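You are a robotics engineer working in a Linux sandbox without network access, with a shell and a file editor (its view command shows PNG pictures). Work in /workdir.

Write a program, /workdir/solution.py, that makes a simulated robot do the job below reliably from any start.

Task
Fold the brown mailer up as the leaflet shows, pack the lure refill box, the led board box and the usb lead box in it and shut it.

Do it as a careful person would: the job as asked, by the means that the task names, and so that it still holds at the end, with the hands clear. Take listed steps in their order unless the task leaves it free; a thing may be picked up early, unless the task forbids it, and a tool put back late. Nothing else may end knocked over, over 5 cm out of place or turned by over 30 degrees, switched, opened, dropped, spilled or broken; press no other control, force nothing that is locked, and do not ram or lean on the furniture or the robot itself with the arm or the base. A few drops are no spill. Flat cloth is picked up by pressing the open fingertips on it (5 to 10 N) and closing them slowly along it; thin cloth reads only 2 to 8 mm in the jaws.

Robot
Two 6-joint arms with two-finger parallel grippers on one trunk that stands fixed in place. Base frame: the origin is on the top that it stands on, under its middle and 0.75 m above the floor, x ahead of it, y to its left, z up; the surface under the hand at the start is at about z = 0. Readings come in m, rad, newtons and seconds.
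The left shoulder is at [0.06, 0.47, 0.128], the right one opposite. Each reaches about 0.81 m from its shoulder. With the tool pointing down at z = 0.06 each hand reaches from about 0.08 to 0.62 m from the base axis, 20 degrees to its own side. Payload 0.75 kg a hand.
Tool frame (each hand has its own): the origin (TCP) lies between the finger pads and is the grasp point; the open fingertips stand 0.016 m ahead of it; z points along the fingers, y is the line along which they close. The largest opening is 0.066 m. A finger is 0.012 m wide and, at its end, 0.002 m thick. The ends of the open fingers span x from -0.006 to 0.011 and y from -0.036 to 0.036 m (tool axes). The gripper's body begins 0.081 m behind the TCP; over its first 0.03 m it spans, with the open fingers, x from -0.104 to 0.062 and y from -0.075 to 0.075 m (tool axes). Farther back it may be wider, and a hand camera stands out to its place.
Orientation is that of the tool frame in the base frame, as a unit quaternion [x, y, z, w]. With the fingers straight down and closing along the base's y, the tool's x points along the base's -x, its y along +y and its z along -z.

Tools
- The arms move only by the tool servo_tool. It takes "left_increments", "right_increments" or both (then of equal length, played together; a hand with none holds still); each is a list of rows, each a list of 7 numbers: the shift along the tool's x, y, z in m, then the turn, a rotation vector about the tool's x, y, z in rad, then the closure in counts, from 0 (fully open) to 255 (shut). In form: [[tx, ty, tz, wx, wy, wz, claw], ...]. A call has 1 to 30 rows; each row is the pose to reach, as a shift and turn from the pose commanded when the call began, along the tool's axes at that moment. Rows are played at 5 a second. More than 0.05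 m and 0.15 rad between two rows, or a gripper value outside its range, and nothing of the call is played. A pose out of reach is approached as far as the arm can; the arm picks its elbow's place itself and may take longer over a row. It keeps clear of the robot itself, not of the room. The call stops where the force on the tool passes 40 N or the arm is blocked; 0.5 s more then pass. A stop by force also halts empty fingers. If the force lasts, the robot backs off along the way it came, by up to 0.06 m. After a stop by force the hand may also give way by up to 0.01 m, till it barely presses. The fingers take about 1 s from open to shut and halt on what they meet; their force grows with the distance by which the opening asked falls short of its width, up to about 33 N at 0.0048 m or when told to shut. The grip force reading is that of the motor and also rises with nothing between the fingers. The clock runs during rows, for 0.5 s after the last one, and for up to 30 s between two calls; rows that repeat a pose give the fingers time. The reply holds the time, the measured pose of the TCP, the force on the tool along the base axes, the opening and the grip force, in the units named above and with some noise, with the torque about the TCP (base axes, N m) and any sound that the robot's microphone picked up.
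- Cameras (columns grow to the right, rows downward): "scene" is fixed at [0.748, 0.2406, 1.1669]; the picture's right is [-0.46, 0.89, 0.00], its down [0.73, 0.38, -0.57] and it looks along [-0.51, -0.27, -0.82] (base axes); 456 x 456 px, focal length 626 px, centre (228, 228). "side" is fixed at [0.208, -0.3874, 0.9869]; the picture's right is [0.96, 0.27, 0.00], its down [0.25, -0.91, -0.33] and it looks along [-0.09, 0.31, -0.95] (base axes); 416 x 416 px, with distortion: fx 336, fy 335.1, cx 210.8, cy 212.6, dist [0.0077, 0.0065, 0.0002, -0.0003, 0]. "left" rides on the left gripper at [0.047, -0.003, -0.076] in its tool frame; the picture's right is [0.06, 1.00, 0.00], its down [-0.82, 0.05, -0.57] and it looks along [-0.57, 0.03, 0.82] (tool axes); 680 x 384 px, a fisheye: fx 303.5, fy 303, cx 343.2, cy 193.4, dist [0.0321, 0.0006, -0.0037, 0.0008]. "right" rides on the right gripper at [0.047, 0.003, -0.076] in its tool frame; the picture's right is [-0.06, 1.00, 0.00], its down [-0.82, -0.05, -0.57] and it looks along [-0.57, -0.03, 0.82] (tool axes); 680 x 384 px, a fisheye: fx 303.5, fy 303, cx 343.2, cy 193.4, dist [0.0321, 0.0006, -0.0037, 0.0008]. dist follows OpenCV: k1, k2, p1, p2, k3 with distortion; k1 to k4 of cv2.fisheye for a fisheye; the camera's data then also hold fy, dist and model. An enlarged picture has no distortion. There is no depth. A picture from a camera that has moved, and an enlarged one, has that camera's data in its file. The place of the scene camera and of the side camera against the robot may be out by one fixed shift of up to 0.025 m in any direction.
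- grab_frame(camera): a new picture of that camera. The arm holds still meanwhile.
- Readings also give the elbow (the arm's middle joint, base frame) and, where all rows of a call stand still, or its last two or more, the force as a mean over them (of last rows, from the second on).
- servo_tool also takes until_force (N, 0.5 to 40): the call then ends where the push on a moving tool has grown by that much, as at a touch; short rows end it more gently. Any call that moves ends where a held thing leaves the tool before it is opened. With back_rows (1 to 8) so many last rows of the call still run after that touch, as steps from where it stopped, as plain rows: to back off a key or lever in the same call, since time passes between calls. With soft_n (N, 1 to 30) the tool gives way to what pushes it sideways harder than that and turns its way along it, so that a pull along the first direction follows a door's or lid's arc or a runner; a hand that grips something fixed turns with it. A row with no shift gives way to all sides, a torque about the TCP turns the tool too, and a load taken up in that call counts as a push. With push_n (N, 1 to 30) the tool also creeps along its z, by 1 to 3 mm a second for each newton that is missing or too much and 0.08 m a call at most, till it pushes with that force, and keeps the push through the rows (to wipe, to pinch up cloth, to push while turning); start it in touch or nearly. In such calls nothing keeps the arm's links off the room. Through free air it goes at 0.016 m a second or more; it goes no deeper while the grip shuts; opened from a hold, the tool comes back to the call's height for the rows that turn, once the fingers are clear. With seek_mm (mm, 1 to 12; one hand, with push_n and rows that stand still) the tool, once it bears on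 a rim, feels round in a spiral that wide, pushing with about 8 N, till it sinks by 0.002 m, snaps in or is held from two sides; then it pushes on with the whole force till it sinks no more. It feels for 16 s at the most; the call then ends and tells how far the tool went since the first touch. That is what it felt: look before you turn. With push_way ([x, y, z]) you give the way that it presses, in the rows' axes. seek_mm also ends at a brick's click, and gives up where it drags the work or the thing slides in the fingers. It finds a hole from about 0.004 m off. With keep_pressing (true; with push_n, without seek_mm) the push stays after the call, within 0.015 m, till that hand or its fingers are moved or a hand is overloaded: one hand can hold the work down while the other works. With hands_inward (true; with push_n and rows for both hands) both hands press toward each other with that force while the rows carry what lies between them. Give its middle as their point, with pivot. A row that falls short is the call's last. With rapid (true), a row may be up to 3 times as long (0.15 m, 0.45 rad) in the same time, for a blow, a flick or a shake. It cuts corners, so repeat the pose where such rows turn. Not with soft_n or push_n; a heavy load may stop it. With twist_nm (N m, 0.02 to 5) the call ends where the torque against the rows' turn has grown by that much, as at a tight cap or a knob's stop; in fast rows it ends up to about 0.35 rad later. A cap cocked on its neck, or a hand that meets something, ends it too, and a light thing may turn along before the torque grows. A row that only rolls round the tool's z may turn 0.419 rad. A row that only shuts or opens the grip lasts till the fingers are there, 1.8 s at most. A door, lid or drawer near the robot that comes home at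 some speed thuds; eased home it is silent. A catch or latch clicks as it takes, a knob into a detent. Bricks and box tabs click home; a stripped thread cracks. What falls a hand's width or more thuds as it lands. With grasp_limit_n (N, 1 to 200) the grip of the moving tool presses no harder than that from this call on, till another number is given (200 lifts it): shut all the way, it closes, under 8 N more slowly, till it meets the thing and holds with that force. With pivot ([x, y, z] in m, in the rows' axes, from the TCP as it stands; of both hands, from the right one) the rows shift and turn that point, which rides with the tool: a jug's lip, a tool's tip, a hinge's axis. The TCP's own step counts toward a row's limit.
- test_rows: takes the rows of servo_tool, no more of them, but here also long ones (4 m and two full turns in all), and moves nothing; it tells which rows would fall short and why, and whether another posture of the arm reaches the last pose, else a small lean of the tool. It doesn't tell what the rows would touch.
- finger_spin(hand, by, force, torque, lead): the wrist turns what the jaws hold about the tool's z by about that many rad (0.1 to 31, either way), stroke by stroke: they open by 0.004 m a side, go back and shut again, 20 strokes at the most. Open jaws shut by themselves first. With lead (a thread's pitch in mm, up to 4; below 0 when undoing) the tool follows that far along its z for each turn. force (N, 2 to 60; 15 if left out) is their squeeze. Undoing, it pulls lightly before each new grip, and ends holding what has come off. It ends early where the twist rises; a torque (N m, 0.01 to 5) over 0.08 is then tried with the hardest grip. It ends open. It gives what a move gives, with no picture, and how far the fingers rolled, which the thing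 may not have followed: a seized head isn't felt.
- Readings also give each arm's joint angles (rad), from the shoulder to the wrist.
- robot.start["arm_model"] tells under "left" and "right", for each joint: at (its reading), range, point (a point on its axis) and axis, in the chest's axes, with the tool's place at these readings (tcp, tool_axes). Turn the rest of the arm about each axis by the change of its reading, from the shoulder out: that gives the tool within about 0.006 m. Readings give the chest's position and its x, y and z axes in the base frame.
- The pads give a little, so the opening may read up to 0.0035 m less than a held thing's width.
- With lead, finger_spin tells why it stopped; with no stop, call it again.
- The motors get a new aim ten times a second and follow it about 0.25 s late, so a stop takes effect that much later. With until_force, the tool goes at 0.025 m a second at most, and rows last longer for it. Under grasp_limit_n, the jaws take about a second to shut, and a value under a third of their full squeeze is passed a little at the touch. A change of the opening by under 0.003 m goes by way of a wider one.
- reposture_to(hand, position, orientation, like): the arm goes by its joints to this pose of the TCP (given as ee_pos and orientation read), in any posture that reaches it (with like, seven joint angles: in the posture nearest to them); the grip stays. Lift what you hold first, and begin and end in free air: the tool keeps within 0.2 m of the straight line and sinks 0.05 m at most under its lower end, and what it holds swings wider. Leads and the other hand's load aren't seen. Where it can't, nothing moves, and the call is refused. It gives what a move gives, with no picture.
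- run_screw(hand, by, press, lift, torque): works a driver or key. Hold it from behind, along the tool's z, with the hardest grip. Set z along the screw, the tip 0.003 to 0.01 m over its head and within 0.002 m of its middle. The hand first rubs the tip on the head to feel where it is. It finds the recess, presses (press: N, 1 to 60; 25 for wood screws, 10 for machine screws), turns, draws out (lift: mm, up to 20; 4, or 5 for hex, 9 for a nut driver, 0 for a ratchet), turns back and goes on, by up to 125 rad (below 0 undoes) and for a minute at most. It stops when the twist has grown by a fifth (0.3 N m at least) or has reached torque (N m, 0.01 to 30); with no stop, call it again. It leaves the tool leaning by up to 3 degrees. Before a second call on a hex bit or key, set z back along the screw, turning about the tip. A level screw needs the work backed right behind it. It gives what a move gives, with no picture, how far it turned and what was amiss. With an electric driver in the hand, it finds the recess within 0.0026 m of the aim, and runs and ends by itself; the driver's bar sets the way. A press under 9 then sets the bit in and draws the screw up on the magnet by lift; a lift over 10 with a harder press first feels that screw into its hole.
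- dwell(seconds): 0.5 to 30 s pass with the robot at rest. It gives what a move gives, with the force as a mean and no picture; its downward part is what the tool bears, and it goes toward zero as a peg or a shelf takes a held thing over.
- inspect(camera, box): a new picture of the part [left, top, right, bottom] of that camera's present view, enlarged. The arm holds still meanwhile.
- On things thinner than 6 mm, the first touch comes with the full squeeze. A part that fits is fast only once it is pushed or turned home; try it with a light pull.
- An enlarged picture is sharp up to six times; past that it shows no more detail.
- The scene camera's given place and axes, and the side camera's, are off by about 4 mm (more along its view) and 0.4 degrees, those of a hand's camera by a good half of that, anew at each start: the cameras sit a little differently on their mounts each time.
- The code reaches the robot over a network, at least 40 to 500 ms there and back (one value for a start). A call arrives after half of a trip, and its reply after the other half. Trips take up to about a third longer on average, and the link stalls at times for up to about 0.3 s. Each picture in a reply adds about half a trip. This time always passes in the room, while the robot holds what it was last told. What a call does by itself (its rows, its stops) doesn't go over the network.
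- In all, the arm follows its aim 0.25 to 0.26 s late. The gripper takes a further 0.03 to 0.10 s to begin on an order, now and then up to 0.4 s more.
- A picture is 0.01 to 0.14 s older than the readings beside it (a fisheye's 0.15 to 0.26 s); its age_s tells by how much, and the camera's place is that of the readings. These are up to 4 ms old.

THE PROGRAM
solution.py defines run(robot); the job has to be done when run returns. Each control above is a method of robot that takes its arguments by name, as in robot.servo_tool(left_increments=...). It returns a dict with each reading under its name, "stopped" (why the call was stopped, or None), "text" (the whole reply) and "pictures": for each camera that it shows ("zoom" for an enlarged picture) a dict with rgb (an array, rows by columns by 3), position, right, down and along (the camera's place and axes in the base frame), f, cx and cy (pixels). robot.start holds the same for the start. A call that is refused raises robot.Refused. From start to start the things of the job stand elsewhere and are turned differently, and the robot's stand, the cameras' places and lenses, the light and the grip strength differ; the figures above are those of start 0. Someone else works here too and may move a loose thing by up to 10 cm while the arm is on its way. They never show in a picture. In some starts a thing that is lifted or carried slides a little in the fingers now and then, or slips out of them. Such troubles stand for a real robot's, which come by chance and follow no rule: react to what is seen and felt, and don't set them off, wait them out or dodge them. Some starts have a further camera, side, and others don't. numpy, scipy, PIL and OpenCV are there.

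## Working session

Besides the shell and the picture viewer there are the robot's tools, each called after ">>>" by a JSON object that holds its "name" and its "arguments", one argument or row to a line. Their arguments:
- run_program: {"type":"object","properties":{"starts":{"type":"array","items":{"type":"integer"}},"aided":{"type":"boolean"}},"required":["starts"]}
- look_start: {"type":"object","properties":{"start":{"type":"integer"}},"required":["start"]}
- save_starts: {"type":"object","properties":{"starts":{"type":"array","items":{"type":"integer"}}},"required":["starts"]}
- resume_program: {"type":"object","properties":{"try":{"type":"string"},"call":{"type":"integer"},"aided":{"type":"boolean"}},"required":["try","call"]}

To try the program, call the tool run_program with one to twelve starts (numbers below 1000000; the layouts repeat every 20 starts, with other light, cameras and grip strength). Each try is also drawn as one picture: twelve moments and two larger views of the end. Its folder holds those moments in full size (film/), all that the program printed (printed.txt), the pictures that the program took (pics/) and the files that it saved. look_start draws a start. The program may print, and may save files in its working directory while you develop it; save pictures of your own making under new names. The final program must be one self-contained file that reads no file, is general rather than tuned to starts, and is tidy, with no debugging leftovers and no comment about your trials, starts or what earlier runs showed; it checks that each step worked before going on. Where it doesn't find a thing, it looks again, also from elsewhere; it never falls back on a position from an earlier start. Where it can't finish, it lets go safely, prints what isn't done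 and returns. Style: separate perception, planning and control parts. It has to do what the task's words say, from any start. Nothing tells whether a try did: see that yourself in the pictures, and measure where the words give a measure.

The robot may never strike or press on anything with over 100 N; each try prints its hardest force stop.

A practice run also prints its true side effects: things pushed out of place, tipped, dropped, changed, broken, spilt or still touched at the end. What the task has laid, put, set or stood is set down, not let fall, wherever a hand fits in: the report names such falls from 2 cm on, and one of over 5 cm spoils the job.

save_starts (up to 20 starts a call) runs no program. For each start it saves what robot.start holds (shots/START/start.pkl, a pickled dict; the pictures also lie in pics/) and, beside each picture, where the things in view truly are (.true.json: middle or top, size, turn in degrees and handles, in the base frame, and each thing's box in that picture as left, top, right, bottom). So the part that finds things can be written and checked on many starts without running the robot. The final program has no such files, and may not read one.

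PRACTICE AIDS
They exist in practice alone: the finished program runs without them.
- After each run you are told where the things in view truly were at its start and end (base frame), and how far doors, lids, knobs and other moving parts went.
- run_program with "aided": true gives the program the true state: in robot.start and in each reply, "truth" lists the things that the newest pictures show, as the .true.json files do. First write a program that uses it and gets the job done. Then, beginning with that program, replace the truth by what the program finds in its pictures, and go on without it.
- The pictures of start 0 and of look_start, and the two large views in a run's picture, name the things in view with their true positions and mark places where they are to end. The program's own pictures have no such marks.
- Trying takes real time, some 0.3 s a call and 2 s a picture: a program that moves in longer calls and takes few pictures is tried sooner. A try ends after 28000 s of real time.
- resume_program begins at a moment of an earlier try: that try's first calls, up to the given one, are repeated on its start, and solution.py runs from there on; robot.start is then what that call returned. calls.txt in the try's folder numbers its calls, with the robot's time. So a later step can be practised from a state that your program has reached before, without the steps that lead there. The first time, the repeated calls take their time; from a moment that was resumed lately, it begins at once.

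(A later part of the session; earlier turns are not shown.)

View /workdir/my/g.png

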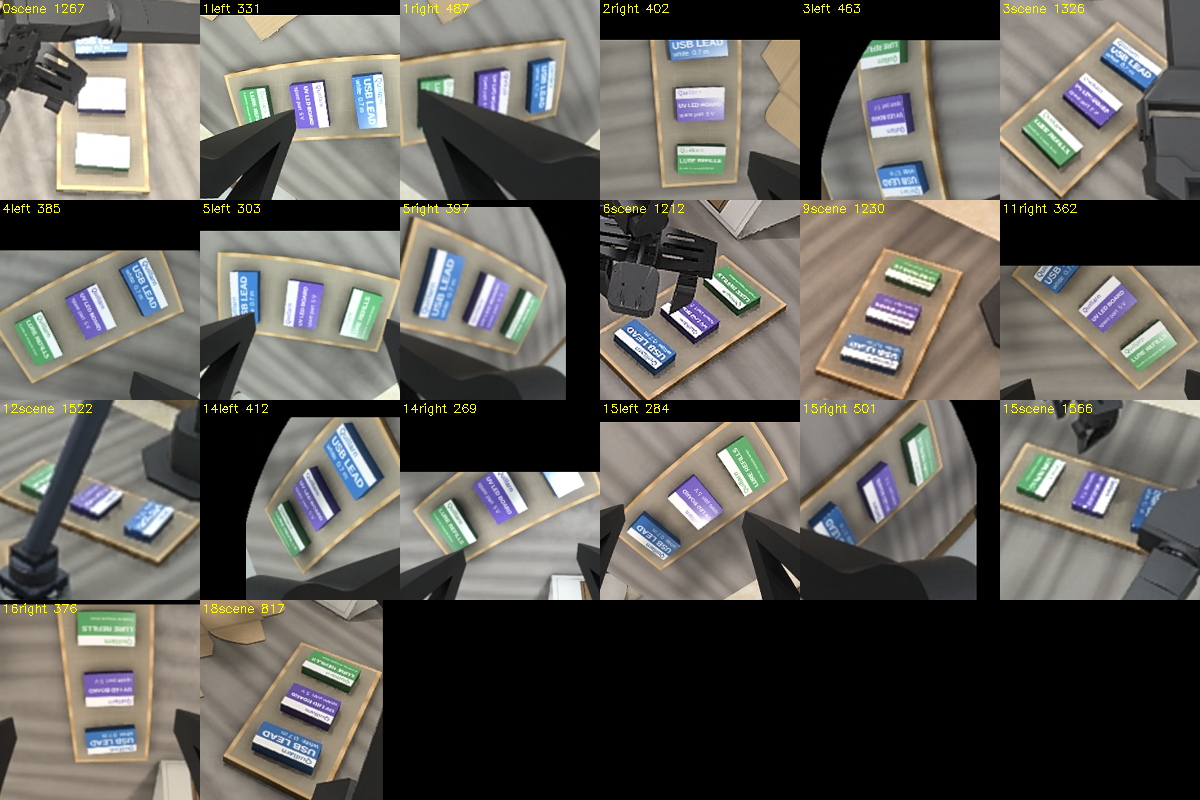

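```bash
cd /workdir; ls; wc -l src/*.py
```

```text
__pycache__
ctl.py
dev.py
ed.py
exp.py
harness.py
id1.py
lib.py
mock.py
my
o
ortho.py
pics
runs
shots
solution.py
src
start0
t1.py
t2.py
t3.py
t4.py
t5.py
t6.py
t7.py
t8.py
t9.py
   116 src/a_geometry.py
    87 src/b_mailer.py
   173 src/c_robot.py
   507 src/d_vision.py
   199 src/e_planning.py
   485 src/e_strokes.py
    84 src/e_tslides.py
    93 src/e_umoves.py
   145 src/f_control.py
   232 src/g_bench.py
   125 src/h_job.py
  2246 total
```

```bash
cd /workdir; cat src/a_geometry.py src/b_mailer.py
```

```text
"""Fold a roll-end mailer from its flat blank, pack three small boxes in it and shut it.

Lengths are in millimetres and angles in radians, unless a name or call says degrees.
Poses are 4 x 4 matrices in the robot's base frame.
"""
import functools
import heapq
import itertools
from collections import Counter, namedtuple

import cv2
import numpy as np
from scipy import ndimage, optimize, sparse
from scipy.sparse import csgraph
from scipy.spatial.distance import cdist
from scipy.spatial.transform import Rotation

# ======================================================================================
# Geometry
# ======================================================================================

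X, Y, Z = np.eye(3)
rad = np.radians


def vec(*values):
    return np.array(values, float)


def unit(v):
    v = np.asarray(v, float)
    return v / (np.linalg.norm(v, axis=-1, keepdims=True) + 1e-12)


def scaled(factors, vectors):
    return np.asarray(factors)[..., None] * vectors


def ramp(values, zero, one):
    return np.clip((values - zero) / (one - zero), 0, 1)


def wrap(angle):
    return (angle + np.pi) % (2 * np.pi) - np.pi


def turn(rotvec):
    """Rotation matrix of a rotation vector."""
    return cv2.Rodrigues(np.asarray(rotvec, float))[0]


def rotvec(R):
    return Rotation.from_matrix(R[:3, :3]).as_rotvec()


def pose(R=np.eye(3), p=(0, 0, 0)):
    T = np.eye(4)
    T[:3, :3] = R
    T[:3, 3] = p
    return T


def planar(x, y, yaw):
    return pose(turn(Z * yaw), (x, y, 0))


def heading(T):
    return np.arctan2(T[1, 0], T[0, 0])


def inverse(T):
    return pose(T[:3, :3].T, -T[:3, :3].T @ T[:3, 3])


def apply(T, points):
    return np.asarray(points, float) @ T[:3, :3].T + T[:3, 3]


def about(point, axis, angle):
    """The motion that turns space about a line."""
    R = turn(np.asarray(axis) * angle)
    return pose(R, point - R @ point)


def nudged(T, step):
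    """T shifted by step[:3] and turned about its own origin by step[3:], in base axes."""
    return pose(turn(step[3:]) @ T[:3, :3], T[:3, 3] + step[:3])


def blend(A, B, share):
    return nudged(A, share * difference(A, B))


def difference(A, B):
    return np.concatenate([B[:3, 3] - A[:3, 3], rotvec(B[:3, :3] @ A[:3, :3].T)])


def axes(z, y):
    """Orientation with this z axis and its y axis as near to y as can be."""
    z = unit(z)
    y = unit(y - z * (y @ z))
    return np.column_stack([np.cross(y, z), y, z])


class Polygon:
    """A convex figure in the plane."""

    def __init__(self, points):
        self.outline = cv2.convexHull(np.array(points, np.float32))[:, 0].astype(float)
        sides = unit(np.roll(self.outline, -1, 0) - self.outline)
        self.normals = np.column_stack([sides[:, 1], -sides[:, 0]])
        self.offsets = np.sum(self.normals * self.outline, 1)

    def beyond(self, xy):
        """How far points lie outside it (negative inside)."""
        return (xy @ self.normals.T - self.offsets).max(-1)


# ======================================================================================
# The mailer: a tree of stiff panels joined by creases
# ======================================================================================
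# Mailer frame: origin under the middle of the floor, x to the right, y toward the lid.

CARD = 3.0
FRONT_Y, BACK_Y, LID_Y, TUCK_Y, TUCK_END = -56.5, 56.5, 119.5, 229.1, 285.4
OUTER_X, TOP_X, INNER_X, INNER_END = 93.3, 156.5, 163.2, 223.7
EAR_X, EAR_END, WING_X, WING_END = 90.0, 142.0, 82.0, 135.8
WALL = 63.0


class Panel(Polygon):
    """A convex piece of card, given where it lies in the flat blank."""

    def __init__(self, parent, hinge, outward, outline):
        super().__init__(outline)
        self.parent = parent
        self.hinge = vec(*hinge, CARD / 2)
        self.outward = vec(*outward, 0)
        self.axis = np.cross(self.outward, Z)
        self.length = np.max((self.outline - hinge) @ outward)


def make_panels():
    def both_x(half):
        return half + [(-x, y) for x, y in half[::-1]]

    def both_y(half):
        return half + [(x, -y) for x, y in half[::-1]]

    panels = {
        "floor": Panel(None, (0, 0), (0, 1), both_x([(OUTER_X, FRONT_Y), (OUTER_X, BACK_Y)])),
        "front": Panel("floor", (0, FRONT_Y), (0, -1), both_x([(EAR_X, FRONT_Y), (EAR_X, FRONT_Y - WALL)])),
        "back": Panel("floor", (0, BACK_Y), (0, 1), both_x([(EAR_X, BACK_Y), (EAR_X, LID_Y)])),
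        "lid": Panel("back", (0, LID_Y), (0, 1), both_x([(WING_X, LID_Y), (WING_X, TUCK_Y)])),
        "tuck": Panel("lid", (0, TUCK_Y), (0, 1), both_x(
            [(77.2, TUCK_Y), (77.2, 263.5), (75.5, 272), (70.7, 279), (63.5, 283.7), (55, TUCK_END)])),
    }
    ear = [(EAR_X, 60.3), (138, 60.3), (EAR_END, 64), (EAR_END, 101.5), (117.5, 115.5), (EAR_X, 117.3)]
    wing = [(WING_X, 122), (90, 123), (98, 126.5), (109, 134), (118, 143), (127, 154), (WING_END, 168),
            (WING_END, 203), (WING_X, 221.5)]
    for s in (-1, 1):
        def add(name, parent, x, outline):
            panels[name, s] = Panel(parent, (s * x, 0), (s, 0), [(s * u, v) for u, v in outline])

        add("front ear", "front", EAR_X, [(x, -y) for x, y in ear])
        add("back ear", "back", EAR_X, ear)
        add("wing", "lid", WING_X, wing)
        add("outer", "floor", OUTER_X, both_y([(OUTER_X, 57.5), (TOP_X, 57.5)]))
        add("top", ("outer", s), TOP_X, both_y([(TOP_X, 53.7), (INNER_X, 53.7)]))
        add("inner", ("top", s), INNER_X, both_y([(INNER_X, 53.7), (INNER_END, 50.7)]))
    return panels


PANELS = make_panels()
NAMES = list(PANELS)
CREASES = NAMES[1:]


class Mailer:
    """Where the mailer stands and how far each crease is folded."""

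    def __init__(self, place, folds=None):
        self.place = place
        self.folds = dict(folds or dict.fromkeys(CREASES, 0.0))

    def folded(self, changes):
        return Mailer(self.place, {**self.folds, **changes})

    def moved(self, place):
        return Mailer(place, self.folds)

    def offset(self, other):
        """About how far the other stands from this one, at the floor's corners."""
        step = difference(self.place, other.place)
        return np.linalg.norm(step[:3]) + 100 * np.linalg.norm(step[3:])

    def frames(self):
        """For each panel, the motion from the flat blank to where it is now."""
        frames = {"floor": self.place}
        for name in CREASES:
            panel = PANELS[name]
            frames[name] = frames[panel.parent] @ about(panel.hinge, panel.axis, self.folds[name])
        return frames
```

```bash
cd /workdir; cat src/c_robot.py
```

```text
# ======================================================================================
# The robot: kinematics and shape
# ======================================================================================

SHOULDERS = {"left": vec(60, 470, 128), "right": vec(60, -470, 128)}
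OTHER = {"left": "right", "right": "left"}
UPPER_ARM, FOREARM, HAND, CROOK = 305.9, 300.0, 199.7, 0.1974
JOINT_LOW = vec(-2.2, -1.3, 0.38, -2.75, 0.22, -2.85)
JOINT_HIGH = vec(2.2, 1.17, 2.85, 2.75, 2.1, 2.85)
OPEN, TIP, TIP_X = 66.0, 16.0, 1.7
CAMERA_AT, CAMERA_LOOKS = vec(47, 0, -76), vec(-0.57, 0, 0.82)


def spin(axis, angles):
    """A stack of rotations about the y (1) or z (2) axis."""
    i, j = (axis + 1) % 3, (axis + 2) % 3
    R = np.zeros(np.shape(angles) + (3, 3))
    R[..., axis, axis] = 1
    R[..., i, i] = R[..., j, j] = np.cos(angles)
    R[..., j, i] = np.sin(angles)
    R[..., i, j] = -R[..., j, i]
    return R


def stack_poses(R, p):
    T = np.zeros(np.broadcast_shapes(R.shape[:-2], p.shape[:-1]) + (4, 4))
    T[..., :3, :3], T[..., :3, 3], T[..., 3, 3] = R, p, 1
    return T


def links(q):
    """Tool pose, elbow, wrist and joint axes in the shoulder's frame, for any stack of joint angles."""
    q = np.moveaxis(np.asarray(q), -1, 0)
    waist = spin(2, q[0])
    elbow = UPPER_ARM * (waist @ spin(1, q[1] + CROOK))[..., 2]
    fore = waist @ spin(1, q[1] + q[2])
    wrist = elbow + FOREARM * fore[..., 2]
    rolled = fore @ spin(2, q[3])
    R = rolled @ spin(1, q[4]) @ spin(2, q[5])
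    hinges = [waist[..., 2], waist[..., 1], waist[..., 1], fore[..., 2], rolled[..., 1], R[..., 2]]
    return stack_poses(R, wrist + HAND * R[..., 2]), elbow, wrist, hinges


def solve_joints(T):
    """Joint angles for tool poses in the shoulder's frame; too far a pose gives a straight elbow."""
    w = T[..., :3, 3] - HAND * T[..., :3, 2]
    out = np.hypot(w[..., 0], w[..., 1])
    bend = np.arccos(np.clip((out ** 2 + w[..., 2] ** 2 - UPPER_ARM ** 2 - FOREARM ** 2)
                             / (2 * UPPER_ARM * FOREARM), -1, 1))
    lean = np.arctan2(out, w[..., 2]) - np.arctan2(FOREARM * np.sin(bend), UPPER_ARM + FOREARM * np.cos(bend))
    waist = np.arctan2(w[..., 1], w[..., 0])
    Q = np.swapaxes(spin(2, waist) @ spin(1, lean + bend), -1, -2) @ T[..., :3, :3]
    return np.stack([waist, lean - CROOK, bend + CROOK, np.arctan2(Q[..., 1, 2], Q[..., 0, 2]),
                     np.arccos(np.clip(Q[..., 2, 2], -1, 1)), np.arctan2(Q[..., 2, 1], -Q[..., 2, 0])], -1)


def joint_room(q):
    """How far the joint that is nearest to the end of its working range is from it."""
    return np.minimum(q - JOINT_LOW, JOINT_HIGH - q).min(-1)


class Chain:
    """One arm as it truly is: errors of the joints' zeros, of its base and of its camera's mount."""

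    SPREAD = vec(.02, .015, .015, .08, .04, .05, 5, 5, 3, .007, .007, .002, 2.5, 2.5, 2.5, .005, .005, .005)

    def __init__(self, side, errors=np.zeros(18)):
        self.side, self.errors = side, errors
        self.zeros = errors[:6]
        self.nominal = pose(p=SHOULDERS[side])
        self.base = nudged(self.nominal, errors[6:12])

    def tool(self, q):
        return self.base @ links(q)[0]

    def joints(self, T):
        return solve_joints(inverse(self.base) @ T)

    def camera(self, read_q, read_pose):
        """The true pose of the hand's camera, from the joints and camera pose as they were read."""
        mount = inverse(self.nominal @ links(read_q)[0]) @ read_pose
        return self.tool(read_q + self.zeros) @ nudged(mount, self.errors[12:])

    def spheres(self, q):
        """Centres of the balls that cover upper arm and forearm; their radii are ARM_RADII."""
        _, elbow, wrist, _ = links(q)
        shares = np.linspace(0.2, 1, 7)[:, None]
        elbow, wrist = elbow[..., None, :], wrist[..., None, :]
        return apply(self.base, np.concatenate([shares * elbow, elbow + shares * (wrist - elbow)], -2))


ARM_RADII = vec(55, 50, 45, 45, 55, 65, 65, 50, 45, 45, 45, 45, 45, 45)


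class Frustum:
    """A convex piece of the hand between two rectangles (x from, x to, y from, y to, depth behind the tips)."""

    def __init__(self, near, far):
        ends = [[(x, y, TIP - s) for x, y in ((x0, y0), (x1, y0), (x1, y1), (x0, y1))] for x0, x1, y0, y1, s in (near, far)]
        a, b = np.array(ends, float)
        self.corners = np.vstack([a, b])
        flanks = np.cross(b - a, np.roll(a, -1, 0) - a)
        self.normals = np.vstack([unit(flanks), Z, -Z])
        self.offsets = np.sum(self.normals * np.vstack([a, a[0], b[0]]), 1)
        rims = np.vstack([a, (a + np.roll(a, -1, 0)) / 2]), np.vstack([b, (b + np.roll(b, -1, 0)) / 2])
        self.skin = np.vstack([rims[0] + share * (rims[1] - rims[0]) for share in (0, 0.5, 1)])


FINGERS = [Frustum(*[(x0, x1, *sorted((0, s * y)), depth) for x0, x1, y, depth in ends])
           for s in (-1, 1) for ends in (((-4.3, 7.7, 2.3, 0), (-28, 30, 25, 60)), ((-28, 30, 25, 60), (-26, 26, 36, 97)))]
FINGER_SIDES = vec(-1, -1, 1, 1)
PALM = [Frustum((-24, 24, -75, 75, 95), (-28, 28, -60, 60, 140)),
        Frustum((-30, 30, -38, 38, 140), (-30, 30, -38, 38, 215)),
        Frustum((28, 64, -18, 18, 78), (20, 64, -18, 18, 125)),
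        Frustum((-108, -55, -25, 25, 102), (-116, -28, -25, 25, 160))]
PIECES = FINGERS + PALM
PIECE_SLIDES = np.concatenate([FINGER_SIDES / 2, np.zeros(len(PALM))])[:, None] * Y
PIECE_NORMALS = np.array([piece.normals for piece in PIECES])
PIECE_OFFSETS = np.array([piece.offsets for piece in PIECES])
PIECE_CORNERS = np.array([piece.corners for piece in PIECES])
PIECE_SKINS = np.array([piece.skin for piece in PIECES])


POLE_LOW, POLE_HIGH, POLE_RADIUS, FOOT_RADIUS = vec(0, 0, 95), vec(-240, 0, 800), 20.0, 47.0
BASE_RADIUS, PLATE_RADIUS = 72.0, 108.0


def piece_offsets(opening):
    return PIECE_OFFSETS + opening * np.sum(PIECE_NORMALS * PIECE_SLIDES[:, None], -1)


def hand_skin(T, opening):
    """Points on the hand's surface, by piece, for any stack of tool poses."""
    local = PIECE_SKINS + np.asarray(opening)[..., None, None, None] * PIECE_SLIDES[:, None]
    return local @ np.swapaxes(T[..., None, :3, :3], -1, -2) + T[..., None, None, :3, 3]


def hand_lows(T, opening):
    """The height of the lowest corner of each piece of the hand, for a row of tool poses."""
    return ((PIECE_CORNERS + opening * PIECE_SLIDES[:, None]) @ T[:, 2, :3].T).min(1).T + T[:, 2, 3:]


def hand_distances(T, opening, points):
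    """For each piece of the hand and each point, about how far they are apart (negative inside)."""
    normals = PIECE_NORMALS @ T[:3, :3].T
    offsets = (piece_offsets(opening) + normals @ T[:3, 3]).astype(np.float32)
    heights = normals.reshape(-1, 3).astype(np.float32) @ points.T.astype(np.float32)
    return (heights.reshape(*offsets.shape, -1) - offsets[..., None]).max(1)


class Body:
    """An arm in a row of postures."""

    def __init__(self, chain, q, openings):
        self.tools, self.balls = chain.tool(q), chain.spheres(q)
        self.openings = np.broadcast_to(openings, len(q))
        self.skins = hand_skin(self.tools, self.openings).reshape(len(q), -1, 3)

    def gaps(self, other):
        """For each posture, the gap to the other arm in its only one."""
        skin, balls = other.skins[0], other.balls[0]
        gaps = np.minimum.reduce([
            (cdist(self.balls.reshape(-1, 3), balls) - ARM_RADII).min(1).reshape(self.balls.shape[:2]) - ARM_RADII,
            cdist(self.balls.reshape(-1, 3), skin[::3]).min(1).reshape(self.balls.shape[:2]) - ARM_RADII]).min(1)
        coarse = self.skins[:, ::3]
        gaps = np.minimum(gaps, (cdist(coarse.reshape(-1, 3), balls) - ARM_RADII).reshape(len(gaps), -1).min(1))
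        near = np.linalg.norm((self.tools - other.tools) @ vec(0, 0, -90, 1), axis=1) < 330
        for i in np.flatnonzero(near):
            gaps[i] = min(gaps[i], hand_distances(self.tools[i], self.openings[i], skin).min(),
                          hand_distances(other.tools[0], other.openings[0], self.skins[i]).min())
        return gaps
```

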